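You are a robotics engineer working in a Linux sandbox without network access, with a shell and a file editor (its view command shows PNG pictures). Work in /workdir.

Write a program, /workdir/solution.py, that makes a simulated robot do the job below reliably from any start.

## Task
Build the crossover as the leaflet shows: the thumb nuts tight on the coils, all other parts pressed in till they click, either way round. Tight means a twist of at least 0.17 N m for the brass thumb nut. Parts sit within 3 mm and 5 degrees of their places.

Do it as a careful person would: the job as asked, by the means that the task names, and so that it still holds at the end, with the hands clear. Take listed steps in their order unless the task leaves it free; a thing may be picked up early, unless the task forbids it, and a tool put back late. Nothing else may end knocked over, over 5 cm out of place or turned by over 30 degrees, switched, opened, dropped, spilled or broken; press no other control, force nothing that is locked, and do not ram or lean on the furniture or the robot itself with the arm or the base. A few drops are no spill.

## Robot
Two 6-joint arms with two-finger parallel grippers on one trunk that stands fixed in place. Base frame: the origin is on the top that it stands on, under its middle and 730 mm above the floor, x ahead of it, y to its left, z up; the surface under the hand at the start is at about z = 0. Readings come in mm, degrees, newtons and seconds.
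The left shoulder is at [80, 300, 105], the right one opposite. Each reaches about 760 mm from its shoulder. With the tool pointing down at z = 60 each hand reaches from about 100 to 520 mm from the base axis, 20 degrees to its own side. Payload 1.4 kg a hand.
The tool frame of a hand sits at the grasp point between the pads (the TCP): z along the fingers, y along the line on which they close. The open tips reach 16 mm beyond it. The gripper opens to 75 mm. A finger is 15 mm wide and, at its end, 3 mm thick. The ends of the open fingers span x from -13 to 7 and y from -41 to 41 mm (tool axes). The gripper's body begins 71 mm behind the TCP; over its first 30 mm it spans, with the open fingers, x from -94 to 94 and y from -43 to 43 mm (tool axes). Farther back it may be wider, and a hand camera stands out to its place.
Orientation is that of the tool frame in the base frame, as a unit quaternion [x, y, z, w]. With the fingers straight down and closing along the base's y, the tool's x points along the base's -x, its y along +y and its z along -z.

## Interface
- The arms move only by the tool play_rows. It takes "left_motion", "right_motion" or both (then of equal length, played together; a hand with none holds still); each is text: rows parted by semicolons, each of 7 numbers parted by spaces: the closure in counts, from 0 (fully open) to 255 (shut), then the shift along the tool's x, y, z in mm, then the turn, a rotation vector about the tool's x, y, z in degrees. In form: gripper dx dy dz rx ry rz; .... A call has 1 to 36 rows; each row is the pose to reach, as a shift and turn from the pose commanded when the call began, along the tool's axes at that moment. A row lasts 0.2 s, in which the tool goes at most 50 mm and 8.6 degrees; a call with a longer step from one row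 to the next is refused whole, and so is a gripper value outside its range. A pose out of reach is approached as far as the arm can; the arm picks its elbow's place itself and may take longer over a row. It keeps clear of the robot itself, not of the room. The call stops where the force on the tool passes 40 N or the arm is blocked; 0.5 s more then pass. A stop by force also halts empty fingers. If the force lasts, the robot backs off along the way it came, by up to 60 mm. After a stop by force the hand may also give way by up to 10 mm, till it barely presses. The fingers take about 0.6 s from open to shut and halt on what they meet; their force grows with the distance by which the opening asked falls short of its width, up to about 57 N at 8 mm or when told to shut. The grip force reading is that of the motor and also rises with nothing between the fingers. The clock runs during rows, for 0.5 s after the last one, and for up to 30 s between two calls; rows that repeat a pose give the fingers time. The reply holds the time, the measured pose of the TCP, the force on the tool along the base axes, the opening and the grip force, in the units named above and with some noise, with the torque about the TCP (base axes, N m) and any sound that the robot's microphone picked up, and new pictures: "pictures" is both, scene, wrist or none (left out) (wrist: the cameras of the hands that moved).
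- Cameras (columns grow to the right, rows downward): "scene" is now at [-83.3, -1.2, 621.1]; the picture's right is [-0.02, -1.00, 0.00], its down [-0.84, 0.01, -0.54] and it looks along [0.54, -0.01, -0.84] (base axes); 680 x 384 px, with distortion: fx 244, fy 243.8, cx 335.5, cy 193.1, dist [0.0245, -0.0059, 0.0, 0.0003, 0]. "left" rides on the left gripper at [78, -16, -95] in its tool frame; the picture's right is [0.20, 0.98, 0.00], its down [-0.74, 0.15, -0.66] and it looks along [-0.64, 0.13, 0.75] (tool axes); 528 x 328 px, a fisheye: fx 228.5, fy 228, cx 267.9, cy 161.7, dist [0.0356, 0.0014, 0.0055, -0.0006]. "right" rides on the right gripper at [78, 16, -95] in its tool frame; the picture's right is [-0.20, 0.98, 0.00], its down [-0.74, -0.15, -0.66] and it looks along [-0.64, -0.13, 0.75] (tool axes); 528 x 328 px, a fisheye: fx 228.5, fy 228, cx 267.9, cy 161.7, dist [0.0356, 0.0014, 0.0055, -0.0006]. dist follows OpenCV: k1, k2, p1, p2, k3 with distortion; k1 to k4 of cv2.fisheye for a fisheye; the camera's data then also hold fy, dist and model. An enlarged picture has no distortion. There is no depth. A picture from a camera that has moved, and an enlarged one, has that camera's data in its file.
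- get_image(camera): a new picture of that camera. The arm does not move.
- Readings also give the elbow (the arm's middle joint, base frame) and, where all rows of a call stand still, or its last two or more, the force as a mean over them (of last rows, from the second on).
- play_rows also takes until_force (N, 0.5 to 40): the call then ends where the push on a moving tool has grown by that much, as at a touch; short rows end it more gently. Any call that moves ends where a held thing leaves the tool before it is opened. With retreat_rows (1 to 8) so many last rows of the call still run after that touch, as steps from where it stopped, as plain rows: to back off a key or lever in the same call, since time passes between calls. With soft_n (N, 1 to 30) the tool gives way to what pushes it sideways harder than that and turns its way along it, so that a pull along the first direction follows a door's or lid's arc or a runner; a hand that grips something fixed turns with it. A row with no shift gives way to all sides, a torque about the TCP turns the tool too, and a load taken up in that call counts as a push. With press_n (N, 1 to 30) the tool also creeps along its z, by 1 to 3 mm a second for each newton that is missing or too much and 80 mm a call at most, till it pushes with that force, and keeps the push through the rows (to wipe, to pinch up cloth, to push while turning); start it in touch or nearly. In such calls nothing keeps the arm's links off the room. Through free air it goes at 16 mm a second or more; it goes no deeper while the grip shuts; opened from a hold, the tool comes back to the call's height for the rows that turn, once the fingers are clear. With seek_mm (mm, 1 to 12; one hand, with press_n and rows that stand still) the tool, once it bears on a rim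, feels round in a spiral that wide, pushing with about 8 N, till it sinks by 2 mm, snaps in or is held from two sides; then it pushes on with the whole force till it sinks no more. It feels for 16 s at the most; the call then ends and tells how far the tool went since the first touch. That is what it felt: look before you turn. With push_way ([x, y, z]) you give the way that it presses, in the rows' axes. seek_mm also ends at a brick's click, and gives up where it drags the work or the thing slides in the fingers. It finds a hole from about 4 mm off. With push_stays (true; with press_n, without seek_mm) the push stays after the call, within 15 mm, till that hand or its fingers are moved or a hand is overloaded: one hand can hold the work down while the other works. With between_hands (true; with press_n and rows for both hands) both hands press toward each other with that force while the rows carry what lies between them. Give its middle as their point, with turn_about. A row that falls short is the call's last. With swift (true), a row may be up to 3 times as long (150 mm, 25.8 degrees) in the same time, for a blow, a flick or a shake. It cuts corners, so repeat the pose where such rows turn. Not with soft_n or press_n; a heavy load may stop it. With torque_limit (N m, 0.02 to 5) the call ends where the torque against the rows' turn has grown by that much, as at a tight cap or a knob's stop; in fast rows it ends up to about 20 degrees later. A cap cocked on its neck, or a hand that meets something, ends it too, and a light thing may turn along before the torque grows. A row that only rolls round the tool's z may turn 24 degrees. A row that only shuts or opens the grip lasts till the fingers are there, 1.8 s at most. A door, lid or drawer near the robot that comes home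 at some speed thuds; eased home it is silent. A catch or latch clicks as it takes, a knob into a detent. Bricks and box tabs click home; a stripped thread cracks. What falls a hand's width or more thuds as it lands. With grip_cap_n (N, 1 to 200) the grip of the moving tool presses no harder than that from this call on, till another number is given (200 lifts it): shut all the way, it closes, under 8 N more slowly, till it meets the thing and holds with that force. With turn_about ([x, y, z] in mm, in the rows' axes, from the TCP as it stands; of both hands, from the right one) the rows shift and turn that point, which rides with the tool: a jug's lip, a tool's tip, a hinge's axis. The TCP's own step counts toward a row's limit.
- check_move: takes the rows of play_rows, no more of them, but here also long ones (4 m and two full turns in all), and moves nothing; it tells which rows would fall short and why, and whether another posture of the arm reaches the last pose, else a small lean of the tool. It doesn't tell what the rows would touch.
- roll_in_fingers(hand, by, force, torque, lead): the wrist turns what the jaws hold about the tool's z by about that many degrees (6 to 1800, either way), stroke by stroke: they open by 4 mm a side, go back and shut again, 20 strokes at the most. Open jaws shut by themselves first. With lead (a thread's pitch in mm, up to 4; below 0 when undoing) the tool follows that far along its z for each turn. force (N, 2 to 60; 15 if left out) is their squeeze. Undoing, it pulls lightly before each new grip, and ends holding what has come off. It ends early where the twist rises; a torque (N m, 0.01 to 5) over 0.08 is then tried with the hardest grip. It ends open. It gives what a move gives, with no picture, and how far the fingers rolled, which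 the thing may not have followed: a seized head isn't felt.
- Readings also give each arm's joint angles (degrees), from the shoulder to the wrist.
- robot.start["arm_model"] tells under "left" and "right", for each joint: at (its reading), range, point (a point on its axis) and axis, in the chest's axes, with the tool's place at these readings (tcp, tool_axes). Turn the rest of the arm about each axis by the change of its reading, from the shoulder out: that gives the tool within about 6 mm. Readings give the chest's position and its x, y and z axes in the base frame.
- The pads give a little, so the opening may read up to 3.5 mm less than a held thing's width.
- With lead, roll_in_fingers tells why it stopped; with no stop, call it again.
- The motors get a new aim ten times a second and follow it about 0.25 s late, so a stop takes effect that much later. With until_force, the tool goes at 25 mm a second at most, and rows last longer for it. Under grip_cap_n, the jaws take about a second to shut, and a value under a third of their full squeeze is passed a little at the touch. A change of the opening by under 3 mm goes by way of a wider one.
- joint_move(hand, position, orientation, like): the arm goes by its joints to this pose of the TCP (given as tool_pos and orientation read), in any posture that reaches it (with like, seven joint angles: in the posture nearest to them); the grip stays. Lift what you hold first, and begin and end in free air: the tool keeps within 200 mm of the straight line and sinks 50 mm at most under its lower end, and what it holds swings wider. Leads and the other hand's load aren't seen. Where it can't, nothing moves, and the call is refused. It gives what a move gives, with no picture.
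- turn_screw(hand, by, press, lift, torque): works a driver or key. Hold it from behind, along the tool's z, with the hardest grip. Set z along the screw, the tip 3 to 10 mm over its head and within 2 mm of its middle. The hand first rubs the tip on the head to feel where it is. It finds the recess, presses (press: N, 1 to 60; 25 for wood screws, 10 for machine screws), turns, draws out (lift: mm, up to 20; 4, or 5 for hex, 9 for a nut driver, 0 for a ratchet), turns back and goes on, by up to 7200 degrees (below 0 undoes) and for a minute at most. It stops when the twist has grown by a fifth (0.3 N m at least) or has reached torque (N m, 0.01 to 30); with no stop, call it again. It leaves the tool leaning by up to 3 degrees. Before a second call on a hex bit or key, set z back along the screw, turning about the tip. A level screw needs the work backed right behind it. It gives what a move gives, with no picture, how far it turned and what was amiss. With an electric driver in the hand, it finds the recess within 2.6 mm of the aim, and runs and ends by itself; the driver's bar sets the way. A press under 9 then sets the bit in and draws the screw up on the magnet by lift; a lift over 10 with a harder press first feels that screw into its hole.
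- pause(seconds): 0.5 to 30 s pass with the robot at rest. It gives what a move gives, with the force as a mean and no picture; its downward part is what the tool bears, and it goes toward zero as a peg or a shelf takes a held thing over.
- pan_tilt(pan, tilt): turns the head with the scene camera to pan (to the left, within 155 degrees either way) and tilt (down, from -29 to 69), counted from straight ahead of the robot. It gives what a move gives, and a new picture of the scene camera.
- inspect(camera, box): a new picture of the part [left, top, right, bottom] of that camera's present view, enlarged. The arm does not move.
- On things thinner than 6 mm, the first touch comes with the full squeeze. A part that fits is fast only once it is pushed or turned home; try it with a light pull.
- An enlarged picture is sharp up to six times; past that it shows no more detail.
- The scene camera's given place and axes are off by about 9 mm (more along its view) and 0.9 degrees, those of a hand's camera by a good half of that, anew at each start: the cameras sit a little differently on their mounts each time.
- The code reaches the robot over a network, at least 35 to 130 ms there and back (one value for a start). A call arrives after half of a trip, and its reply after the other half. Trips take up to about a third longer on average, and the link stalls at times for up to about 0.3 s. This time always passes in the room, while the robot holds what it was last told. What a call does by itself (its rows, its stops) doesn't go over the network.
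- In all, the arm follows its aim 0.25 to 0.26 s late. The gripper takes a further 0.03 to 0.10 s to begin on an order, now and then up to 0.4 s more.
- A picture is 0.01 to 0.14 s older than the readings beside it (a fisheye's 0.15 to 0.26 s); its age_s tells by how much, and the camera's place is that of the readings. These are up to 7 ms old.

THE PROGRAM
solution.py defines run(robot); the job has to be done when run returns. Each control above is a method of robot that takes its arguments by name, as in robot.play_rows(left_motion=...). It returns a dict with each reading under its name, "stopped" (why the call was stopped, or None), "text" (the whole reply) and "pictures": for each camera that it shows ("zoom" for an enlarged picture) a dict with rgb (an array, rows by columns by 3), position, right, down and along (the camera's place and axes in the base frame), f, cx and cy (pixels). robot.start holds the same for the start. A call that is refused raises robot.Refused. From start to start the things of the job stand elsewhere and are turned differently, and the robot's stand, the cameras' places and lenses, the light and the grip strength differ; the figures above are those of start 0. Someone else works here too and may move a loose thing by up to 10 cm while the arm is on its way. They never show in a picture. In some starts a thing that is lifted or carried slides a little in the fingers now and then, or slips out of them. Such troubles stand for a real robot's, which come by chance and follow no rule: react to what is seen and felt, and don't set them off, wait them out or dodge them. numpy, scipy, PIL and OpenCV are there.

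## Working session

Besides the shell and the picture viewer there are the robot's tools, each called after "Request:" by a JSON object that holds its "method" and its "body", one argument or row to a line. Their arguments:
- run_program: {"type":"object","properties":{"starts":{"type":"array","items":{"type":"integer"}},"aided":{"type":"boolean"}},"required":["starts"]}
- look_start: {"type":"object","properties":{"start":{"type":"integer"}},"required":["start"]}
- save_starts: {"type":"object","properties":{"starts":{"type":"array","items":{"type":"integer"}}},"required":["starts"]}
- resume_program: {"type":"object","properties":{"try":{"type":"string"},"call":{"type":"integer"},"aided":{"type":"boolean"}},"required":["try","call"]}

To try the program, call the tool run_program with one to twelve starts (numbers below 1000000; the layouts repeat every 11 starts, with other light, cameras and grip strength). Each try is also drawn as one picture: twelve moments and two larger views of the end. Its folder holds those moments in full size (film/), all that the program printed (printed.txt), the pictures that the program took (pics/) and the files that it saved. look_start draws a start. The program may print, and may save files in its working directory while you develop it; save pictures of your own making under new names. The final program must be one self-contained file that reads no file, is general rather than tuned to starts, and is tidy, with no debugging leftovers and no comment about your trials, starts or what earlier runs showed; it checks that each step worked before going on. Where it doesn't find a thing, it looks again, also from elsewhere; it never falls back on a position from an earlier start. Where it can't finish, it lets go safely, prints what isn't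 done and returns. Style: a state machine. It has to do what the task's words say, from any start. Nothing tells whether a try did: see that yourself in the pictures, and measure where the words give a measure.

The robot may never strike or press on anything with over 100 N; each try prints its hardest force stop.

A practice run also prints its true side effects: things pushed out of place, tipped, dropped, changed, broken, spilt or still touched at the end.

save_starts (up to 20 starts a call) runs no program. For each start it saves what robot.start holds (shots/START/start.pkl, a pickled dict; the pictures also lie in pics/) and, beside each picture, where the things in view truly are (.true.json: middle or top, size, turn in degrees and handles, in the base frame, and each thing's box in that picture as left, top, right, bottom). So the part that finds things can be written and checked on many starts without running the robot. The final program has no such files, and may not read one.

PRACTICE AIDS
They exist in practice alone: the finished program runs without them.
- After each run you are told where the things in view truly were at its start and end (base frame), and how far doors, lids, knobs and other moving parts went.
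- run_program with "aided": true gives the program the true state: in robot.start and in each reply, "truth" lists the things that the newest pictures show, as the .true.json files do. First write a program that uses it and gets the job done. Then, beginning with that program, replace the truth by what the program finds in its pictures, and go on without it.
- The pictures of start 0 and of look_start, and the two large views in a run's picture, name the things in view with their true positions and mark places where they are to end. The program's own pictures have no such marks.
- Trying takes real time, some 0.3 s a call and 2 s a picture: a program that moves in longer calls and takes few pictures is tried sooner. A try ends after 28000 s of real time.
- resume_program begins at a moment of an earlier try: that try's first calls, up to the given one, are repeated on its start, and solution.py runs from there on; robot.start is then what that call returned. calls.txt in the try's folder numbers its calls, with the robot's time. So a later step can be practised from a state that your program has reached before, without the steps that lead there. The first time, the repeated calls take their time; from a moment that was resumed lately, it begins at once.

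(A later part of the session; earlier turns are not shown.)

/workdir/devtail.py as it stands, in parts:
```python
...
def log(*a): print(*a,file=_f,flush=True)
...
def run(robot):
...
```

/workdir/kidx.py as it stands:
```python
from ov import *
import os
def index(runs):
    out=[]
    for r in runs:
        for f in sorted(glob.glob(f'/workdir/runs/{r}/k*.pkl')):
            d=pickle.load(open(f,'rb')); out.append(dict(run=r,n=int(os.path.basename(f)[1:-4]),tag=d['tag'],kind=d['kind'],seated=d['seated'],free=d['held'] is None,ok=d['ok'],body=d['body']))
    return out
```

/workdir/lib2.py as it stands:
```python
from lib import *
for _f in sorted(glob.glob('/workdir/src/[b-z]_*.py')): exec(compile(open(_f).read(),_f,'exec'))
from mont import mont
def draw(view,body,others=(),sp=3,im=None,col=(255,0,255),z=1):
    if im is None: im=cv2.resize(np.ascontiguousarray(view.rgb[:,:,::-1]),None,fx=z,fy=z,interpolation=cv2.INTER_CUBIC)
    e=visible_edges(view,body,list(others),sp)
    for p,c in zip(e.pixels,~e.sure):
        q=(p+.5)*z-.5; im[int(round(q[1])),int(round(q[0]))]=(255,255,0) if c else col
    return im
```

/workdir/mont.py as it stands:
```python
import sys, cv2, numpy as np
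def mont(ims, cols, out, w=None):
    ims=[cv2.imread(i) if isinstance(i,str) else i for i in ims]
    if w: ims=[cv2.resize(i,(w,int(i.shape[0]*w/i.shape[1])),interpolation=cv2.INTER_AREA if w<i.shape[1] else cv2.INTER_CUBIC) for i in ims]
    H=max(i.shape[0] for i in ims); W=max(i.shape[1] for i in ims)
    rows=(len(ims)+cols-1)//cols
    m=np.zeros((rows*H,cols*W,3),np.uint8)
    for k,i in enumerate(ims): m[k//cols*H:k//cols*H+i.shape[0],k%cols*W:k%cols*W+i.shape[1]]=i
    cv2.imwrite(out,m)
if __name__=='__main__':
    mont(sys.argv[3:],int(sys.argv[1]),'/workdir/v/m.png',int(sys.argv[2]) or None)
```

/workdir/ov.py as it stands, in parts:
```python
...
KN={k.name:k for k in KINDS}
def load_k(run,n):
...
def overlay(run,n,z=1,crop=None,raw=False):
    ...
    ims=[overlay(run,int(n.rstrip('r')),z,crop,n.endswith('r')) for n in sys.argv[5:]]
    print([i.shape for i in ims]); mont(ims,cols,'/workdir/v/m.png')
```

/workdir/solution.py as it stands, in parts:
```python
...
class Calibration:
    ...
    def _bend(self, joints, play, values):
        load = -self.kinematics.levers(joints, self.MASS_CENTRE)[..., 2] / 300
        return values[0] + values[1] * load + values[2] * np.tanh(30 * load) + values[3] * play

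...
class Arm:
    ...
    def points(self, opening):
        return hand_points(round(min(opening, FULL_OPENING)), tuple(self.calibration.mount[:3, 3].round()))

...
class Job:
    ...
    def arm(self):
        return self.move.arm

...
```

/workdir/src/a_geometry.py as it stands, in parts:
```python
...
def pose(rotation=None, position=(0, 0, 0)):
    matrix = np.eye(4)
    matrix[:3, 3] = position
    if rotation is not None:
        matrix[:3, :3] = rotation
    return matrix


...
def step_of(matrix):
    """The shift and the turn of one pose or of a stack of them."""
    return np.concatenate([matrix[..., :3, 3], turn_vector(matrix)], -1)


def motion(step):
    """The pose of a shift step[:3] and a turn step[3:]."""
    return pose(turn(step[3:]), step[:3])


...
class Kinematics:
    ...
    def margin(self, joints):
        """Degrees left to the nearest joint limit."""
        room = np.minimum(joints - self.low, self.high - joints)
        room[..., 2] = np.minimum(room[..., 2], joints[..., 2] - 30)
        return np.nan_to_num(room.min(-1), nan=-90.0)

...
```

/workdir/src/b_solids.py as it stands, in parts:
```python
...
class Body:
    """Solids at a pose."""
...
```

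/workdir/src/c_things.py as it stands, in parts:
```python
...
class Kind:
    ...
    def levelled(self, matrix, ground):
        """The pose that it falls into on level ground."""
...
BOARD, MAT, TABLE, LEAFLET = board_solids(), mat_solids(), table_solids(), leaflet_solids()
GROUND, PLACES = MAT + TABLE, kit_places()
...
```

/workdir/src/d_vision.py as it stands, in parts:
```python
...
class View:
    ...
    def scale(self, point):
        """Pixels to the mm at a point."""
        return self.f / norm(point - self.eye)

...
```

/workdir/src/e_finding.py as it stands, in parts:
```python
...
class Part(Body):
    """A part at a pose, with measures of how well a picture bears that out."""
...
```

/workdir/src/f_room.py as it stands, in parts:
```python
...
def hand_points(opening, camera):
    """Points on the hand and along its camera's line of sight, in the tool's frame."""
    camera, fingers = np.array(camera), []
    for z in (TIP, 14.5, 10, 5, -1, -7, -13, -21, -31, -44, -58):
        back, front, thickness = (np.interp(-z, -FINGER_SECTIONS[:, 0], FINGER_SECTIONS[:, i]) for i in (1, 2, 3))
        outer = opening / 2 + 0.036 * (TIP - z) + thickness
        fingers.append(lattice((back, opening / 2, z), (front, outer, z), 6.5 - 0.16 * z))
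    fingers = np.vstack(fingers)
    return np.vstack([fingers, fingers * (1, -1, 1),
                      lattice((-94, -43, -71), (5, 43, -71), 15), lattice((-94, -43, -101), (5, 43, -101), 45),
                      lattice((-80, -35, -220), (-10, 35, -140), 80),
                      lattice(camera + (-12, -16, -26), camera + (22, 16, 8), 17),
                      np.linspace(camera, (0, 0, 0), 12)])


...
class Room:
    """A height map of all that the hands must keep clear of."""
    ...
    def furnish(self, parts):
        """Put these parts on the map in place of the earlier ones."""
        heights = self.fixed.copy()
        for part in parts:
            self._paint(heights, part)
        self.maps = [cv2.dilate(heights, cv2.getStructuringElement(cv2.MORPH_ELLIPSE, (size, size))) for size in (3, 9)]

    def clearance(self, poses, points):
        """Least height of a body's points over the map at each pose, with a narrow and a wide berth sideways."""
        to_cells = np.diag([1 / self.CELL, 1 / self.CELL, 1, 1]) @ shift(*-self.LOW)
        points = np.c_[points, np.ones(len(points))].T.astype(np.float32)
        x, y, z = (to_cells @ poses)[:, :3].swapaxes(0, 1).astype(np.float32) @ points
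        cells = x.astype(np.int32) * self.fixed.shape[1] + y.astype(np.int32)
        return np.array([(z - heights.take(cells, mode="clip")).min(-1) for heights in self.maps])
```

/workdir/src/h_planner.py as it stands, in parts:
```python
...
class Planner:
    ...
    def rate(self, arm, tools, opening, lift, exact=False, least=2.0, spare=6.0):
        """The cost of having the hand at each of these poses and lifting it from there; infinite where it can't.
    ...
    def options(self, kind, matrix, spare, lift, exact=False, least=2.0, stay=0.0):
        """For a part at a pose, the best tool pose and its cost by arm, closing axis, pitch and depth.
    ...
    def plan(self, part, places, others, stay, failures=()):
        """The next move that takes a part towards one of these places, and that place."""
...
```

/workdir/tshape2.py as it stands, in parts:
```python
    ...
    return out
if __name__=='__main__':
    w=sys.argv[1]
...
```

View /workdir/runs/025_start10/film.png

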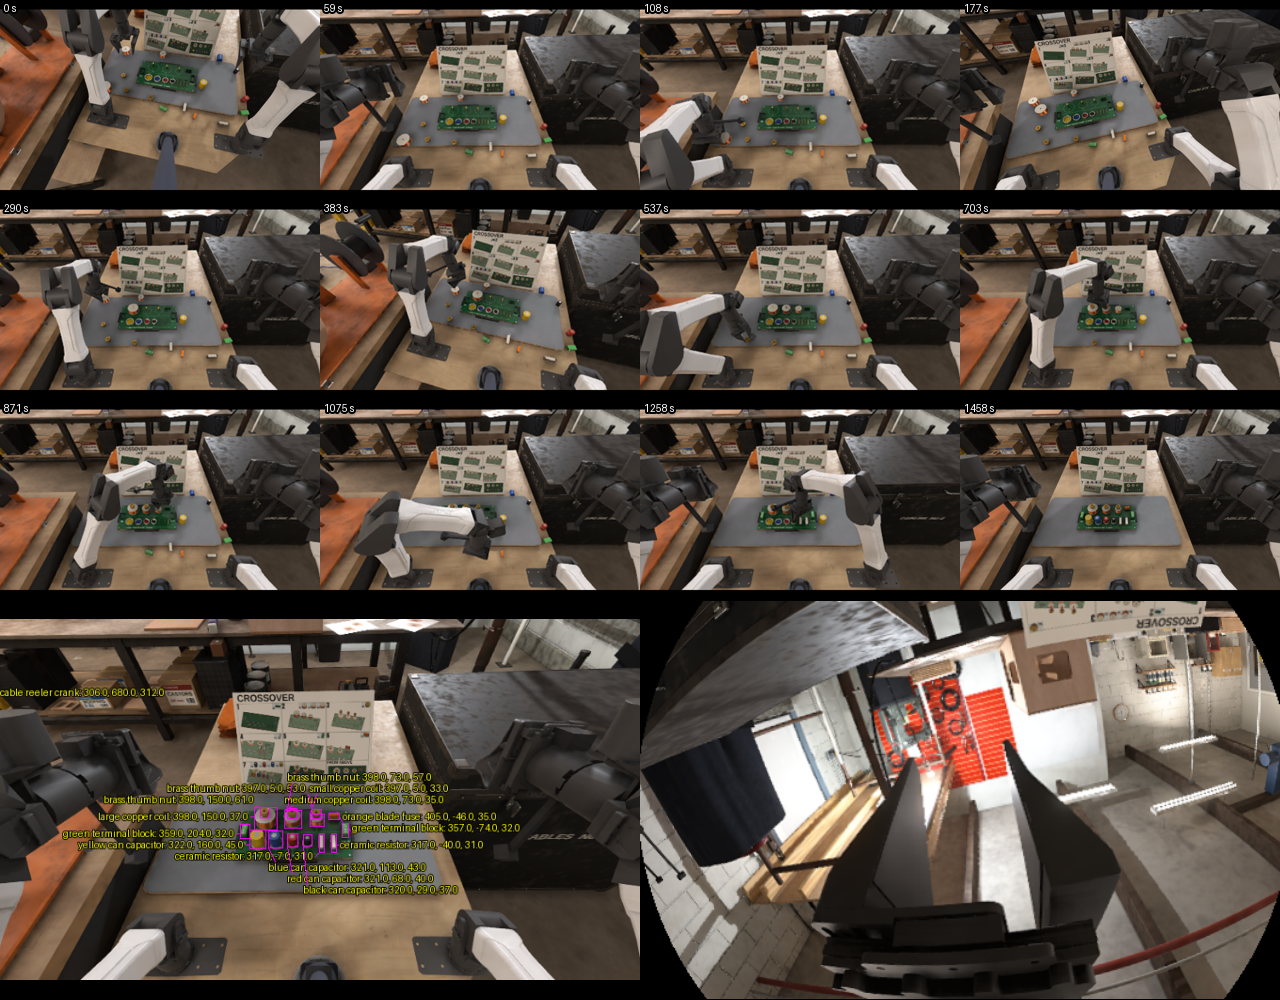

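```bash
cd /workdir; export OMP_NUM_THREADS=1; cat > rebuild.py <<'E'
from kidx import *
import lib2
lib2.log=lambda *a:None; lib2.keep=lambda *a:None
class FR:
    def __init__(s,K): s.start=pickle.load(open(f'/workdir/shots/{K%11}/start.pkl','rb')); s.Refused=KeyError
def rebuild(run,n,leaf=(205,0)):
    K=int(run.split('start')[1]); job=Job(FR(K)); C=pickle.load(open(f'/workdir/runs/{run}/calib.pkl','rb'))
    for a,(h,s,v,b,m) in zip(job.arms,C):
        c=a.calibration; c.samples,c.values,c.base,c.mount=s,v,b,m; J,P,_=map(np.array,zip(*s)); c.usual_bend=c._bend(J,P,v).mean(0); a.joints=a.PARK.copy(); a.parked=True
    L=[l for l in open(f'/workdir/runs/{run}/log.txt') if 'leaflet' in l][0]; st=np.array(L[L.index('[')+1:L.index(']')].split(),float)
    job.fixed.append(Body(LEAFLET,motion(st))); job.room=Room(job.fixed); job.planner=Planner(job.arms,job.room)
    d=load_k(run,n); job.loose=[Part(KN[k],p) for k,p in d['parts']]; job.room.furnish(job.loose); job.held=d['held']
    return job,d
E
cat > ta.py <<'E'
from rebuild import *
job,d=rebuild('025_start7',17); arm=job.arms[0]; pl=PLACES[0]; held=d['held']
print(step_of(held))
tools=pl.pose@pl.kind.symmetries@inverse(held)
print(tools[:,2,2].round(2)); print(arm.margin(tools)); print(job.room.clearance(tools,arm.points(64)).round())
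print(job.planner.rate(arm,tools,64,pl.hover,least=-3,spare=2))
part=Part(pl.kind,pl.kind.levelled(d['body'],MAT_TOP)); m,p=job.planner.plan(part,[pl],job.loose,0); print(m.cost,m.arm.hand,step_of(inverse(m.tool)@part.pose))
g=job.planner.options(pl.kind,pl.pose,6,pl.hover,True)[1]; print(g[:,0,18:31,1])
E
python ta.py
```

```text
[ -0.5    0.    11.64 110.4  110.4   29.58]
[-0.87 -0.87 -0.87 -0.87 -0.87 -0.87 -0.87 -0.87 -0.87 -0.87 -0.87 -0.87 -0.87 -0.87 -0.87 -0.87 -0.87 -0.87 -0.87 -0.87 -0.87 -0.87 -0.87 -0.87  0.87  0.87  0.87  0.87  0.87  0.87  0.87  0.87  0.87
  0.87  0.87  0.87  0.87  0.87  0.87  0.87  0.87  0.87  0.87  0.87  0.87  0.87  0.87  0.87]
[  3.84  -6.44 -16.34 -29.38 -90.   -90.   -23.92 -13.34  -3.37   7.15  18.48  30.62  20.34   1.62 -18.09 -38.12 -58.11 -45.95 -25.96  -6.02  13.37  31.53  26.68  14.85 -95.49 -96.37 -96.66 -96.79
 -96.87 -96.84 -96.71 -96.56 -96.19 -95.09 -92.63 -88.01 -78.04 -90.   -90.   -90.   -90.   -90.   -90.   -90.   -90.   -81.8  -89.43 -93.4 ]
[[  -4.   -4.   -4.   -4.   -4.   -4.  -16.   -4.   -4.   -4.   -4.   -4.   -4.   -4.   -4.   -4.   -4.   -4.  -16.   -4.   -4.   -4.   -4.   -4. -170. -170. -170. -183. -170. -182. -178. -183.
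  -189. -181. -189. -181. -183. -181. -181. -183. -170. -171. -170. -183. -192. -170. -192. -170.]
 [ -16.  -16.  -16.  -16.  -16.  -16.  -16.  -16.  -16.  -16.  -16.  -16.  -16.  -16.  -16.  -16.  -16.  -16.  -16.  -16.  -16.  -16.  -16.  -16. -192. -183. -192. -192. -192. -192. -192. -192.
  -192. -192. -192. -192. -192. -183. -192. -192. -192. -192. -192. -192. -192. -192. -192. -192.]]
[inf inf inf inf inf inf inf inf inf inf inf inf inf inf inf inf inf inf inf inf inf inf inf inf inf inf inf inf inf inf inf inf inf inf inf inf inf inf inf inf inf inf inf inf inf inf inf inf]
4.871981042243829 left [  0.     0.    11.5  110.4  110.4   29.58]
[[ inf  inf  inf 3.62  inf  inf  inf  inf  inf  inf 3.99 5.4  7.11]
 [ inf  inf  inf  inf  inf  inf  inf  inf  inf  inf  inf  inf  inf]]
```

```bash
cd /workdir; export OMP_NUM_THREADS=1; sed -i 's/np.linspace(camera, (0, 0, 0), 12)/np.linspace(camera, camera \/ 5, 10)/' src/f_room.py; cat > crops.py <<'E'
from kidx import *
def crop(run,n,size=380,r=None,raw=True):
    d=load_k(run,n); k=KN[d['kind']]; b=d['B'].pose if d['B'] else None; v=d['view']
    if b is None: im=cv2.resize(np.ascontiguousarray(v.rgb[:,:,::-1]),(size,size))
    else:
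        r=r or k.bound+4; z=size/(2*r*v.scale(b[:3,3])); im=cv2.resize(overlay(run,n,z,r,raw),(size,size))
    cv2.putText(im,run[-8:],(3,size-6),0,.5,(255,255,255),1); return im
if __name__=='__main__':
    cols=int(sys.argv[1]); size=int(sys.argv[2]); ims=[]
    for a in sys.argv[3:]:
        if 'start' in a: run=a
        else: ims.append(crop(run,int(a.rstrip('o')),size,raw=not a.endswith('o')))
    mont(ims,cols,'/workdir/v/m.png')
E
python - <<'E'
from kidx import *
for r in ('025_start6','025_start8','025_start10'):
    print(r,[(i['n'],i['tag'][0]) for i in index([r]) if i['kind']=='resistor' and i['tag']=='look'])
E
grep -n -e "plan resistor" -e "  home" -e pressed -e entered runs/025_start6/log.txt | sed -n '/plan resistor/,$p' | sed -e 's/  */ /g' | cut -c1-150 | head -32
```

```text
025_start6 [(89, 'l'), (99, 'l'), (128, 'l'), (157, 'l'), (186, 'l'), (215, 'l'), (244, 'l'), (247, 'l'), (276, 'l'), (305, 'l')]
025_start8 [(99, 'l')]
025_start10 [(117, 'l'), (129, 'l'), (132, 'l')]
404: plan resistor [ 191. -237. -14. 0. -0. 111.] right 48 63.0 [ 184. -239. 3. 4. -22. 21.] cost 7.7 True [-40. -72. 8. 0. 0. 0.]
405: plan resistor [-178. -80. -6. -17. -2. 167.] right 12 27.0 [-181. -80. 10. -17. -2. 167.] cost 1.8 True [ -40. -105. 8. 0. 0. 0.]
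411: plan resistor [-179. -80. -5. -27. -5. 167.] right 12 27.0 [-182. -81. 11. -17. -6. 169.] cost 2.3 True [-40. -72. 8. 0. 0. 0.]
428: entered -0.1 aim [0. 0.] offset [0.52 0.86] False
436: entered -5.3 aim [-0.25 0. ] offset [-0.66 0.09] True
442: home [ 0.01 0.05 0.22 0.01 0.04 -0. ] True
445: plan resistor [ 191. -237. -14. 0. -0. 111.] right 48 63.0 [ 184. -239. 3. 4. -22. 21.] cost 7.5 True [ -40. -105. 8. 0. 0. 0.]
450: plan resistor [ 189. -238. -15. -0. -0. 110.] right 48 63.0 [ 183. -241. 1. 4. -22. 20.] cost 8.1 True [ -40. -105. 8. 0. 0. 0.]
467: entered -6.7 aim [0. 0.] offset [-0.79 0.06] False
473: pressed 14 -1.6 offset [-0.99 -1.45] False
474: pressed 22 -2.7 offset [-2.2 -2.67] False
475: pressed 30 -8.2 offset [-5.07 -5.03] False
480: home [-0.4 0.04 0.1 0.01 -0.01 0.02] False
485: entered -6.7 aim [0. 0.] offset [-0.1 -0.64] False
491: pressed 14 -2.1 offset [-1.18 -1.91] False
492: pressed 22 -2.7 offset [-2.07 -2.9 ] False
493: pressed 30 -8.4 offset [-4.53 -5.5 ] False
498: home [-0.18 0.02 -0.04 0.02 -0.01 0.01] False
503: entered -6.7 aim [0. 0.] offset [-0.32 -0.3 ] False
509: pressed 14 -1.7 offset [-1.18 -0.98] False
510: pressed 22 -3.0 offset [-1.88 -1.85] False
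511: pressed 30 -8.6 offset [-4.6 -4.86] False
516: home [-0.45 0.05 -0.24 0.02 0.01 0. ] False
521: entered -6.8 aim [0. 0.] offset [-0.1 -0.97] False
527: pressed 14 -1.4 offset [-0.59 -1.39] False
528: pressed 22 -2.6 offset [-1.94 -2.69] False
529: pressed 30 -8.2 offset [-4.36 -5.48] False
534: home [-0.56 0.06 -0.26 0.02 0.03 -0.01] False
543: plan resistor [ -41. -105. 9. -0. -0. -1.] right 12 27.0 [ -41. -105. 25. -0. -0. -1.] cost 1.9 True [ -40. -105. 8. 0. 0. 0.]
548: plan resistor [ -41. -105. 9. -0. 0. -1.] right 12 27.0 [ -41. -105. 25. -0. 0. -1.] cost 1.8 True [ -40. -105. 8. 0. 0. 0.]
565: entered -6.1 aim [0. 0.] offset [-0.19 0.07] False
571: pressed 14 -0.7 offset [-0.79 -0.59] False
```

```bash
cd /workdir; ls; wc -l src/*.py; cat cfg.py; ls runs | tail -20
```

```text
__pycache__
boardmodel.py
build.py
cfg.py
cfg_sv.py
crops.py
det.sh
devtail.py
edit.py
exp.py
fingermodel.py
kidx.py
lg.sh
lib.py
lib2.py
mont.py
ov.py
pal.py
pics
rebuild.py
runs
shape.py
shots
solution.py
src
start0
t.py
t2.py
ta.py
tclose.py
tcrease.py
tdet.py
tf.py
tf2.py
tf3.py
thead.py
tleaf.py
tlook.py
tm.py
tmiss.py
tmount.py
tplan.py
treg.py
tshape.py
tshape2.py
tshape3.py
tshape4.py
tshape5.py
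tslid.py
tslid2.py
tsv.py
tsv2.py
v
   187 src/a_geometry.py
   128 src/b_solids.py
   237 src/c_things.py
   214 src/d_vision.py
   210 src/e_finding.py
    90 src/f_room.py
   267 src/g_arm.py
   146 src/h_planner.py
    69 src/i_head.py
   634 src/j_job.py
  2182 total
VERBOSE=False; SEATED=False
020_start16
020_start17
020_start18
020_start19
020_start20
020_start21
021_start0
021_start3
021_start5
021_start9
022_start0
023_start0
024_start0
024_start3
024_start5
024_start9
025_start10
025_start6
025_start7
025_start8
```

```bash
cd /workdir; cat src/j_job.py
```

```text
# ----------------------------------------------------------------------------
# The job. Each state does one step, checks it and returns the next state.
# ----------------------------------------------------------------------------

def raised(tool, height):
    """The tool drawn back upwards within the plane of its fingers."""
    return shift(*(height * unit(Z - tool[2, 1] * tool[:3, 1]))) @ tool


class Job:
    MOST_FAILURES = 8
    NUT_PITCH, NUT_TURNS, NUT_OPENING = 1.0, 6.0, 42.0
    NUT_BEARS, NUT_TIGHT = 0.14, 0.32  # twists in N m

    def __init__(self, robot):
        self.robot = robot
        self.head = Head(robot)
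        self.arms = [Arm(robot, hand) for hand in HANDS]
        self.fixed = [Body(BOARD, np.eye(4)), Body(GROUND, np.eye(4))]
        self.room = self.planner = None
        self.loose, self.fitted, self.slack = [], {}, None  # slack: the place of a nut that is yet to be tightened
        self.part = self.place = self.move = None
        self.held, self.engaged = None, False  # the held part's pose in the tool; whether it is in its socket
        self.counts, self.failed_grasps, self.misses = Counter(), [], []

    def run(self):
        state = self.survey
        while state:
            log(f'[{state.__name__}]', clock(self))  #DEV
            try:
                state = state()
            except (Trouble, self.robot.Refused) as trouble:
                print(f"{state.__name__}: {trouble}")
                log('TROUBLE', trouble)  #DEV
                if state == self.stop:
                    break
                state = self.stop if self.count("failures") > self.MOST_FAILURES else self.recover
        for place in self.todo:
            print(f"Not done: the {place.kind.name} at {place.at} is not fitted.")
        if self.slack:
            print(f"Not done: the thumb nut at {self.slack.at} is not tight.")

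    def count(self, name):
        self.counts[name] += 1
        return self.counts[name]

    @property
    def todo(self):
        return [place for place in PLACES if place not in self.fitted]

    @property
    def arm(self):
        return self.move.arm

    def others(self):
        """All parts but the one at hand."""
        return [part for part in (*self.loose, *self.fitted.values()) if part is not self.part]

    def give_way(self, arm):
        for other in self.arms:
            if other is not arm:
                other.park(self.room)

    def travel(self, arm, tool, opening):
        self.give_way(arm)
        load = np.zeros((0, 3)) if self.held is None else apply(self.held, self.part.kind.points)
        arm.calibration.residual = np.eye(4)
        arm.travel(arm.calibration.joints(tool), self.room, np.vstack([arm.points(opening), load]))

    # -- Seeing with a hand's camera -------------------------------------------

    def surroundings(self, arm, view):
        """What a hand's camera may see besides the board: the ground, the parts and the hand."""
        tool = view.pose @ inverse(arm.calibration.mount)
        carried = [] if self.held is None else [Body(self.part.solids, tool @ self.held)]
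        return [*self.fixed[1:], *self.others(), Body(finger_solids(arm.opening) + PALM, tool), *carried]

    def register(self, arm, view, guess, prior, stages):
        """Correct the pose of a hand's camera by the board's edges."""
        view.pose = inverse(guess) @ view.pose
        for steps in stages:
            fit = fit_pose(view, self.fixed[0], self.surroundings(arm, view), prior, steps, 6)
            view.pose = inverse(fit.pose) @ view.pose
        log('  register', round(fit.support, 2), round(fit.evidence), difference(view.pose, arm.camera, arm.tool[:3, 3]))  #DEV
        keep('board', view, self.fixed[0], self.surroundings(arm, view), fit.support)  #DEV
        return fit.support > 0.47

    def sight_board(self, arm, point):
        """Take a picture of the board round a point and take out what is left of the arm's error there."""
        for radius, reach in ((62, 4.5), (110, 14)):
            view = arm.look(point, radius)
            guess = search_pose(view, [np.eye(4)], BOARD, self.surroundings(arm, view), reach * view.scale(point), 2.5)
            if self.register(arm, view, guess, information(2.5, 0.35, about=point), ((2.5, 1.5), (1.0,))):
                arm.calibration.residual = view.pose @ inverse(arm.camera) @ arm.calibration.residual
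                return view
        raise Trouble("the board does not show in the hand's picture")

    def sight_part(self, arm, kind, point, radius):
        """The loose part of this kind that a hand's camera shows near a point, if any."""
        view = arm.look(point, radius)
        scenery = [self.fixed[0], *self.surroundings(arm, view)]
        finder = Finder(view, scenery, point, 1.5)
        spots = finder.spots(kind)
        found = finder.find(kind, 1, spots[norm((spots - point)[:, :2]) < radius][:3])
        keep('look', view, found[0] if found else None, scenery, bool(found))  #DEV
        for part in found:
            grounded = finder.settle(kind, part.pose, self.fixed)
            log('  size cue', kind.name, (part.pose - grounded)[:3, 3])  #DEV
            part.pose = blend(grounded, part.pose, 0.6)
            return part

    def sight_near(self, arm, view, expected, sway):
        """Fit the part at hand where it is expected or, if that is clearly better, slid or turned in the fingers."""
        kind, centre = self.part.kind, expected[:3, 3]
        tool = view.pose @ inverse(arm.calibration.mount)
        others = near(view, [*self.fixed, *self.others(), Body(finger_solids(arm.opening), tool)],
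                      centre, 2.5 * kind.bound)
        scale = view.scale(centre)
        steps = np.maximum(scale * np.array([0.7, 0.45, 0.25, 0.15]), 0.8)

        def fit(pitches, spread):
            guesses = [nudge(expected, np.r_[0, 0, 0, pitch * tool[:3, 1]], centre) for pitch in pitches]
            start = search_pose(view, guesses or [expected], kind.solids, others,
                                11 * scale * bool(guesses), 0.6 * scale, 1.5 * scale)
            prior = information(1.0, spread, tool[:3, :3])
            return fit_pose(view, Body(kind.solids, start), others, prior, steps, 0.7 * scale)

        fits = [fit((), 0.05), fit((0,), 0.05), fit(range(-24, 25, 8), sway)]
        best = fits[np.argmax([fit.evidence / scale - doubt for fit, doubt in zip(fits, (0, 5, 15))])]
        log('  near', [f'{f.support:.2f}/{f.evidence / scale:.0f}' for f in fits], 'moved', difference(fits[0].pose, expected, centre)[:3] @ tool[:3, :3], 'turned', difference(fits[2].pose, expected, centre)[3:] @ tool[:3, :3], 'SLID' * (best is fits[1]) + 'TURNED' * (best is fits[2]))  #DEV
        keep('held', view, Body(kind.solids, best.pose), others, best.support)  #DEV
        if best.support < 0.4:
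            raise Trouble(f"the {kind.name} does not show where it should")
        return best.pose

    def sight_held(self, view, level=None):
        """See how the held part lies in the fingers.

        One picture tells little of its distance. That follows from the height at which it is known to
        stand or, in free air, from the fact that a part which slides goes straight down.
        """
        tool = view.pose @ inverse(self.arm.calibration.mount)
        expected = tool @ self.held
        seen = self.sight_near(self.arm, view, expected, (0.5, 6, 0.5))
        seen = self.plumb(view, seen, expected) if level is None else view.slide(seen, 0, level)
        log('  held', *(difference(seen, expected, expected[:3, 3]).reshape(2, 3)))  #DEV
        self.held = inverse(tool) @ seen

    @staticmethod
    def plumb(view, seen, model):
        """A pose moved along the line of sight till it is as nearly above or below a model as can be."""
        ray, gap = seen[:3, 3] - view.eye, (model - seen)[:2, 3]
        return shift(*(ray * (gap @ ray[:2]) / (ray[:2] @ ray[:2]))) @ seen

    def check_grip(self, arm, width):
        if not -4 < arm.opening - width < 2:
            raise Trouble(f"the fingers are {arm.opening:.0f} mm apart on a part {width:.0f} mm wide")

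    # -- Finding things --------------------------------------------------------

    def survey(self):
        """Find the loose parts with the scene camera."""
        self.part = None
        self.give_way(None)
        view = self.head.overview(self.count("surveys") - 1)
        if self.room is None:
            self.fixed.append(self.head.leaflet())
            self.room = Room(self.fixed)
            self.planner = Planner(self.arms, self.room)
        finder = Finder(view, [*self.fixed, *self.fitted.values()], np.zeros(3), 0.1)
        self.loose = finder.find_all([place.kind for place in self.todo])
        log('  found', len(self.loose), 'of', len(self.todo), [(p.kind.name, p.position.round().tolist()) for p in self.loose])  #DEV
        keep('scene', view, None, [], True)  #DEV
        self.room.furnish(self.others())
        return self.calibrate

    def viewpoints(self, arm, targets, distance):
        """Poses in free air from which a hand's camera is aimed at one of these points."""
        aim = inverse(shift(z=distance)) @ inverse(arm.calibration.mount)
        tools = np.array([shift(*target) @ spin(z=heading) @ spin(y=180 + pitch) @ spin(x=lean)
                          @ pose(arm.calibration.mount[:3, :3]) @ aim
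                          for target in targets for heading in range(0, 360, 20)
                          for pitch in (-10, 12, 34) for lean in (-20, 0, 20)])
        costs = self.planner.rate(arm, tools, FULL_OPENING, 10, least=36)
        return tools[np.isfinite(costs) & (arm.margin(tools) > 12)]

    def calibrate(self):
        """Calibrate each arm from a few widely different views of the board."""
        for arm in self.arms:
            calibration = arm.calibration
            if len(calibration.samples) >= 7:
                continue
            calibration.base = self.head.base
            side = np.sign((calibration.base @ np.r_[arm.kinematics.base, 1])[1])
            tools = self.viewpoints(arm, [(x, side * y, 0) for x in (-30, 20) for y in (-40, 30, 95)], 235)
            joints = calibration.joints(tools) * (2.5, 1.5, 1.5, 1.5, 1.5, 0.7)
            chosen = [norm(joints - joints.mean(0)).argmin()]
            for _ in range(11):
                chosen.append(norm(joints[:, None] - joints[chosen]).min(1).argmax())
            chosen[1:7] = sorted(chosen[1:7], key=lambda index: joints[index, 5])
            views, mounted = [], False
            for tool in tools[chosen]:
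                if len(calibration.samples) < 7:
                    self.travel(arm, tool, FULL_OPENING)
                    views.append(arm.look(apply(arm.camera, (0, -12, 235)), 160))
                    mounted |= arm.find_mount(views)
                    self.add_sample(arm, views[-1])
            log('  values', arm.hand, step_of(calibration.mount), '\n', calibration.values)  #DEV
            if len(calibration.samples) < 7 or not mounted:
                calibration.samples = []
                raise Trouble(f"the {arm.hand} hand's camera does not show the board and the fingers")
        return self.choose

    def add_sample(self, arm, view):
        view.pose = arm.camera
        guesses = [nudge(np.eye(4), np.r_[0, 0, 0, angle * view.pose[:3, 2]], view.eye) for angle in (-4, 0, 4)]
        guess = search_pose(view, guesses, BOARD, self.surroundings(arm, view), 45 if arm.calibration.samples else 84, 3)
        if self.register(arm, view, guess, information(20, 3), ((3, 3, 2), (1.3, 0.8))):
            arm.calibration.add(arm.joints, arm.play, view.pose)

    def search(self):
        """Look for a missing part from elsewhere: with the head turned, then with the hands' cameras."""
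        searches, kind = self.count("searches"), self.todo[0].kind
        if searches > 4:
            print(f"There is no {kind.name} that a hand can take.")
            return self.stop
        if searches != 3:
            return self.survey
        self.part = None
        for arm, side in zip(self.arms, (1, -1)):
            for x, y in ((-160, 60), (-130, 300), (20, 320), (170, 280), (140, 80), (0, 60)):
                target = np.array([x, side * y, MAT_TOP])
                tools = self.viewpoints(arm, [target], 270)
                if len(tools):
                    self.travel(arm, tools[self.planner.rate(arm, tools, FULL_OPENING, 10).argmin()], FULL_OPENING)
                    part = self.sight_part(arm, kind, target, 170)
                    if part:
                        self.loose.append(part)
                        return self.choose
        return self.survey

    # -- Picking up ------------------------------------------------------------

    def plan(self, part, stay):
        self.part = part
        self.room.furnish(self.others())
        places = [place for place in self.todo if place.kind is part.kind]
        move, place = self.planner.plan(part, places, self.others(), stay, self.failed_grasps)
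        log('  plan', part.kind.name, step_of(part.pose).round(), move and f'{move.arm.hand} {move.width} {move.opening} {step_of(move.tool @ spin(y=180)).round()} cost {move.cost:.1f} {move.final} {step_of(move.target).round()}')  #DEV
        return move, place

    def choose(self):
        """Of the parts that come next in the leaflet, take the one that is easiest."""
        if self.slack:
            return self.tighten
        if not self.todo:
            return self.verify
        plans = [(*self.plan(part, 0.4), part) for part in self.loose if part.kind is self.todo[0].kind]
        plans = [plan for plan in plans if plan[0]]
        if not plans:
            return self.search
        self.move, self.place, self.part = min(plans, key=lambda plan: plan[0].cost)
        self.counts["looks"] = self.counts["regrips"] = 0
        return self.look

    def look(self):
        """Go above the part, find it from close by and plan again."""
        arm, part = self.arm, self.part
        self.room.furnish([part, *self.others()])
        arm.closure = arm.closure_for(self.move.opening)
        above = raised(self.move.tool, Planner.LIFT)
        self.travel(arm, above, self.move.opening)
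        seen = (self.sight_part(arm, part.kind, part.position, part.kind.bound + 26)
                or self.sight_part(arm, part.kind, part.position, 130))
        if not seen:
            raise Trouble(f"the {part.kind.name} is not where it was")
        log('  seen', round(seen.support, 2), round(seen.colour, 2), seen.position - part.position, 'tilt', round(part.kind.tilt(seen.pose), 1))  #DEV
        moved = norm(seen.position - part.position)
        part.pose = part.kind.twin(seen.pose, part.pose)
        looks = self.count("looks")
        move, place = self.plan(part, 1.5 * looks)
        if move is None or looks > 5:
            raise Trouble(f"there is no grasp for the {part.kind.name}")
        self.move, self.place = move, place
< truncated lines 287-322 >
...arget @ inverse(self.held)
        arm.settle(shift(z=6) @ tool, 2.0)
        arm.glide(shift(z=-0.5) @ tool, 25, free=False)
        arm.grip(self.move.width + Planner.WIDE)
        self.held = None
        self.part.pose = self.part.kind.levelled(target, MAT_TOP)
        arm.glide(raised(tool, Planner.LIFT))

    # -- Fitting ---------------------------------------------------------------

    def height(self):
        """How far the held part is above its place."""
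        return (self.arm.tool @ self.held)[2, 3] - self.place.pose[2, 3]

    def seat(self, height=0.0, aside=(0, 0)):
        """The tool's pose that has the held part so far above and beside its place."""
        return shift(*aside, height) @ self.move.target @ inverse(self.held)

    def offset(self):
        """How far the foot of the held part is beside its place."""
        foot = (0, 0, -np.sign(self.move.target[2, 2]) * self.part.kind.size[2] / 2)
        return (apply(self.arm.tool @ self.held, foot) - apply(self.move.target, foot))[:2]

    def sight_place(self, level=None):
        """See the board and the held part in one picture."""
        self.check_grip(self.arm, self.move.width)
        view = self.sight_board(self.arm, (self.arm.tool @ self.held)[:3, 3] - 6 * Z)
        self.sight_held(view, level)
        return view

    def face_place(self):
        """Turn the part's target the way that leaves the hand most room."""
        arm, move, place = self.arm, self.move, self.place
        targets = place.pose @ place.kind.symmetries
        tools = targets @ inverse(self.held)
        costs = self.planner.rate(arm, tools, move.width + Planner.NARROW, place.hover, least=-3.0, spare=2.0)
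        log('  facing', costs.min())  #DEV
        if not np.isfinite(costs.min()):
            raise Trouble(f"the {place.kind.name} can't be fitted the way it lies in the fingers")
        costs += np.nan_to_num(np.abs(arm.calibration.joints(tools) - arm.joints).max(-1)) / 150
        move.target = targets[costs.argmin()]

    def carry(self):
        """Bring the part above its place."""
        self.face_place()
        self.travel(self.arm, self.seat(self.place.hover), self.move.width)
        self.misses = []
        return self.align

    def align(self):
        """Hold the part a little above its stud or socket and correct by a picture."""
        arm, gap = self.arm, self.place.depth + 6
        for _ in range(3):
            before = self.held
            self.sight_place()
            log('  offset', self.offset(), 'height', round(self.height(), 1))  #DEV
            if norm(turn_vector(inverse(before) @ self.held)) > 4:
                if self.count("turns") % 4 == 0:
                    raise Trouble(f"the {self.part.kind.name} keeps turning in the fingers")
                return self.carry
            change = difference(self.seat(gap), arm.tool, arm.tool[:3, 3])
            if norm(change[:3]) < 3 and norm(change[3:]) < 2:
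                break
            arm.settle(self.seat(gap), 2.0, 40)
        return self.insert

    def next_aim(self):
        """Where to try: close to the place, but away from the spots at which the part has stayed on the rim."""
        spots = lattice((-3, -3), (3, 3), 0.25)
        sight = unit((self.place.pose - self.arm.camera)[:2, 3])
        belief = np.exp(-0.5 * ((spots @ sight / 1.3) ** 2 + (spots @ (-sight[1], sight[0]) / 0.7) ** 2))
        for miss in self.misses:
            belief *= 1 - 0.8 * np.exp(-0.5 * (norm(spots - miss) / 0.7) ** 2)
        return spots[(np.exp(-0.5 * (norm(spots[:, None] - spots) / 0.9) ** 2) @ belief).argmax()]

    def insert(self):
        """Lower the part; if it stays on the rim, see where it is and try again."""
        arm, place, aim = self.arm, self.place, self.next_aim()
        if self.misses:
            arm.glide(shift(z=5) @ arm.tool, 40, free=False)
            arm.glide(self.seat(place.depth + 6, aim), 40)
        arm.clicked = False
        arm.glide(self.seat(place.depth - 6, aim), 20, push=place.push)
        log('  entered', round(self.height() - place.depth, 1), 'aim', aim, 'offset', self.offset(), arm.clicked)  #DEV
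        depth = place.depth if arm.clicked else self.sight_depth()
        if place.fixing == "click" and 1.3 < depth < 3:
            arm.glide(self.seat(place.depth - 6, aim), 20, push=14)
            log('  nudged', round(self.height() - place.depth, 1), arm.clicked)  #DEV
            depth = place.depth if arm.clicked else self.sight_depth()
        if depth >= 3:
            self.engaged = True
            return self.press if place.fixing == "click" else self.lower
        if not self.misses or self.height() > place.depth:
            level = place.pose[2, 3] + place.depth
            self.held = inverse(arm.tool) @ along_ray(arm.tool @ self.held, arm.camera[:3, 3], level)
        self.misses.append(self.offset())
        log('  MISS', self.offset())  #DEV
        if len(self.misses) > 11:
            raise Trouble(f"the {place.kind.name} does not go in")
        return self.insert

    def sight_depth(self):
        """How far the part has gone in: by the hand's height and, till the rim has been felt, by the line of sight."""
        view, place = self.sight_place(), self.place
        sighted = (self.plumb(view, self.arm.tool @ self.held, place.pose) - place.pose)[2, 3]
        log('  depth', round(place.depth - sighted, 1), round(place.depth - self.height(), 1), 'offset', self.offset())  #DEV
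        return place.depth - (self.height() if self.misses else (self.height() + sighted) / 2)

    def rest(self):
        """How far above its place the part is when the hand lets go."""
        return self.NUT_TURNS * self.NUT_PITCH * (self.place.fixing == "thread")

    def lower(self):
        """Slide a coil down its stud, or a nut down to its thread, easing off where it catches."""
        for _ in range(10):
            before = self.height()
            if before < self.rest() + 1.5:
                break
            self.arm.glide(self.seat(max(self.rest(), before - 10)), 40, push=1.5)
            log('  lowered', round(self.height() - self.rest(), 1), 'offset', self.offset())  #DEV
            if self.height() < self.rest() + 3:
                break
            if before - self.height() < 3:
                self.arm.glide(self.seat(self.height() + 4), 40, free=False)
        return self.release

    def press(self):
        """Press the part home till it clicks."""
        arm = self.arm
        for force in (14, 22, 30):
            if not arm.clicked:
                arm.glide(self.seat(), 25, push=force)
                log('  pressed', force, round(self.height(), 1), 'offset', self.offset(), arm.clicked)  #DEV
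        arm.glide(self.seat(), 40, push=1.0)
        log('  eased', round(self.height(), 1), 'offset', self.offset())  #DEV
        return self.release

    def release(self):
        """Let go, and see whether the part is home; if it is not, take it again, higher up, and go on."""
        arm, place, kind = self.arm, self.place, self.part.kind
        seated(self)  #DEV
        arm.grip(self.move.width + Planner.NARROW)
        self.held, self.engaged = None, False
        view = self.sight_board(arm, place.pose[:3, 3])
        expected = shift(z=self.rest()) @ self.move.target
        seen = self.plumb(view, self.sight_near(arm, view, expected, 4), expected)
        miss = difference(kind.twin(seen, expected), expected, expected[:3, 3])
        log('  home', miss, arm.clicked)  #DEV
        if not (arm.clicked if place.fixing == "click" else norm(miss[:3]) < 2.5 and norm(miss[3:]) < 8):
            return self.regrip(seen)
        self.loose.remove(self.part)
        self.fitted[place], self.part = Part(kind, place.pose), None
        self.room.furnish(self.others())
        if place.fixing == "thread":
            self.slack = place
        arm.glide(shift(z=kind.size[2] / 2 + 14) @ arm.tool, 80)
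        return self.tighten if self.slack else self.done

    def regrip(self, seen):
        arm = self.arm
        if self.count("regrips") > 3:
            raise Trouble(f"the {self.part.kind.name} does not go home")
        tips = apply(arm.tool, (0, 0, TIP))[2] - seen[2, 3]
        arm.glide(shift(z=np.clip(self.part.kind.size[2] / 2 - 5 - tips, 0, 4)) @ arm.tool, 40)
        arm.grip(0)
        self.check_grip(arm, self.move.width)
        self.held = inverse(arm.tool) @ seen
        self.sight_place()
        arm.glide(self.seat(self.height() + 2), 40, free=False)
        self.misses = []
        return self.insert

    def tighten(self):
        """Run the nut down stroke by stroke, the last turns slowly, till the twist shows it tight."""
        place = self.place = self.slack
        self.part = self.fitted[place]
        self.room.furnish(self.others())
        arm, tools = self.planner.stroke(place, self.NUT_OPENING)
        if arm is None:
            raise Trouble("no hand can turn the thumb nut")
        self.room.furnish([self.part, *self.others()])
        arm.closure = arm.closure_for(self.NUT_OPENING)
        self.travel(arm, shift(z=place.hover) @ tools[0], self.NUT_OPENING)
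        left = self.turns_left(arm)
        sweep = (len(tools) - 1) * Planner.PITCH_STEP / 360

        def stroke(turns):
            return arm.calibration.joints(shift(z=self.NUT_PITCH * max(turns, 0)) @ tools)

        arm.settle(shift(z=self.NUT_PITCH * left) @ tools[0], 1.0, 60)
        while True:
            arm.grip(0)
            self.check_grip(arm, place.kind.size[0])
            if left - sweep > 1.0:
                arm.twist(stroke(left - 1.5))
            elif self.snug(arm, stroke(left - 1.5)):
                break
            reached = norm(stroke(left) - arm.joints).argmin()
            left -= reached * Planner.PITCH_STEP / 360
            log('  stroke', round(left, 2), 'twist', round(arm.moment[2], 2), 'at', (arm.tool @ inverse(tools[reached]) @ place.pose)[:3, 3] - place.pose[:3, 3], arm.opening)  #DEV
            if left < -3:
                raise Trouble("the thumb nut does not get tight")
            arm.grip(self.NUT_OPENING)
            arm.twist(stroke(left)[reached::-1])
        arm.unwind()
        arm.grip(self.NUT_OPENING)
        arm.glide(shift(z=place.hover) @ arm.tool, 80)
        if self.turns_left(arm) > 2:
            raise Trouble("the thumb nut is tight before it is down")
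        self.slack = self.part = None
        return self.done

    def snug(self, arm, path):
        """Turn the nut slowly along a stroke, and step by step once it bears. Tells whether it is tight."""
        at = 0
        while at < len(path) - 1:
            at += 1
            arm.twist(path[at:at + 1])
            log('  snug', at, round(arm.moment[2], 2))  #DEV
            if arm.moment[2] > self.NUT_TIGHT:
                return True
            if arm.moment[2] < self.NUT_BEARS and at < len(path) - 4:
                arm.twist(path[at + 1:-2], self.NUT_BEARS)
                at = norm(path - arm.joints).argmin()
        return False

    def turns_left(self, arm):
        """How many turns the nut is above its coil, as a picture shows."""
        home = self.place.pose
        view = self.sight_board(arm, home[:3, 3])
        seen = self.sight_near(arm, view, shift(z=3) @ home, 2)
        log('  nut above', round((self.plumb(view, seen, home) - home)[2, 3], 1))  #DEV
        return (self.plumb(view, seen, home) - home)[2, 3] / self.NUT_PITCH

    def done(self):
        print(f"Fitted: the {self.place.kind.name} at {self.place.at}.")
        self.counts = Counter(checks=self.counts["checks"])
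        self.failed_grasps = []
        return self.choose

    # -- Troubles and the end --------------------------------------------------

    def free_hands(self):
        """Put a part that is still held back on the mat, open the fingers and lift the hands."""
        for arm in self.arms:
            if arm.parked:
                continue
            if self.held is not None and not self.engaged and arm.closure > 250 and arm.opening > 4:
                self.put_back()
                continue
            if arm.closure > 250:
                arm.unwind()
                arm.grip(arm.opening + Planner.NARROW + 2)
            self.held, self.engaged = None, False
            self.rise(arm)

    def rise(self, arm):
        """Lift a hand straight up, clear of the tallest things."""
        height = 85 - apply(arm.tool, (0, 0, TIP))[2]
        for rise in np.arange(height, 3, -10):
            if arm.margin(raised(arm.tool, rise)) > 1:
                arm.glide(raised(arm.tool, rise), 80)
                break

    def put_back(self):
        arm, kind = self.arm, self.part.kind
        self.rise(arm)
        lying = pose((arm.tool @ self.held)[:3, :3])
        targets = np.array([shift(*spot, MAT_TOP + kind.below(rest) + 1) @ spin(z=angle) @ rest
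                            for rest in (pose(kind.levelled(lying, 0)[:3, :3]), lying)
                            for spot in self.planner.spots(kind, self.others()) for angle in range(-90, 91, 30)])
        costs = self.planner.rate(arm, targets @ inverse(self.held), self.move.width + Planner.WIDE, Planner.LIFT, least=-2.0)
        costs += 3 * (np.arange(len(targets)) >= len(targets) / 2) + norm(targets[:, :2, 3] - arm.tool[:2, 3]) / 100
        if not np.isfinite(costs.min()):
            raise Trouble(f"there is no room to put the {kind.name} down")
        target = targets[costs.argmin()]
        self.travel(arm, shift(z=Planner.LIFT - 10) @ target @ inverse(self.held), self.move.width)
        self.put(target)

    def recover(self):
        """After a trouble, free the hands and look at the table afresh."""
        if self.engaged and self.arm.opening > self.move.width - 4:
            return self.release
        self.free_hands()
        return self.survey

    def verify(self):
        """With the hands clear, see that every part is in its place."""
        self.part = None
        self.give_way(None)
        view, missing = self.head.overview(self.count("checks") - 1), []
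        for place, part in self.fitted.items():
            self.part = part
            others = near(view, [*self.fixed, *self.others()], part.position, 2 * part.kind.bound)
            fit = fit_pose(view, part, others, information(1.0, 0.5), (1.3, 0.8), 2.5)
            miss = norm((self.plumb(view, fit.pose, part.pose) - part.pose)[:3, 3])
            log('  verify', part.kind.name, round(fit.support, 2), round(miss, 1))  #DEV
            if fit.support < 0.35 or miss > 5:
                missing.append(place)
        keep('scene', view, None, [], True)  #DEV
        if missing and self.counts["checks"] < 3:
            return self.verify
        for place in missing:
            del self.fitted[place]
        return self.survey if missing else self.stop

    def stop(self):
        self.free_hands()
        self.give_way(None)


def run(robot):
    Job(robot).run()
```

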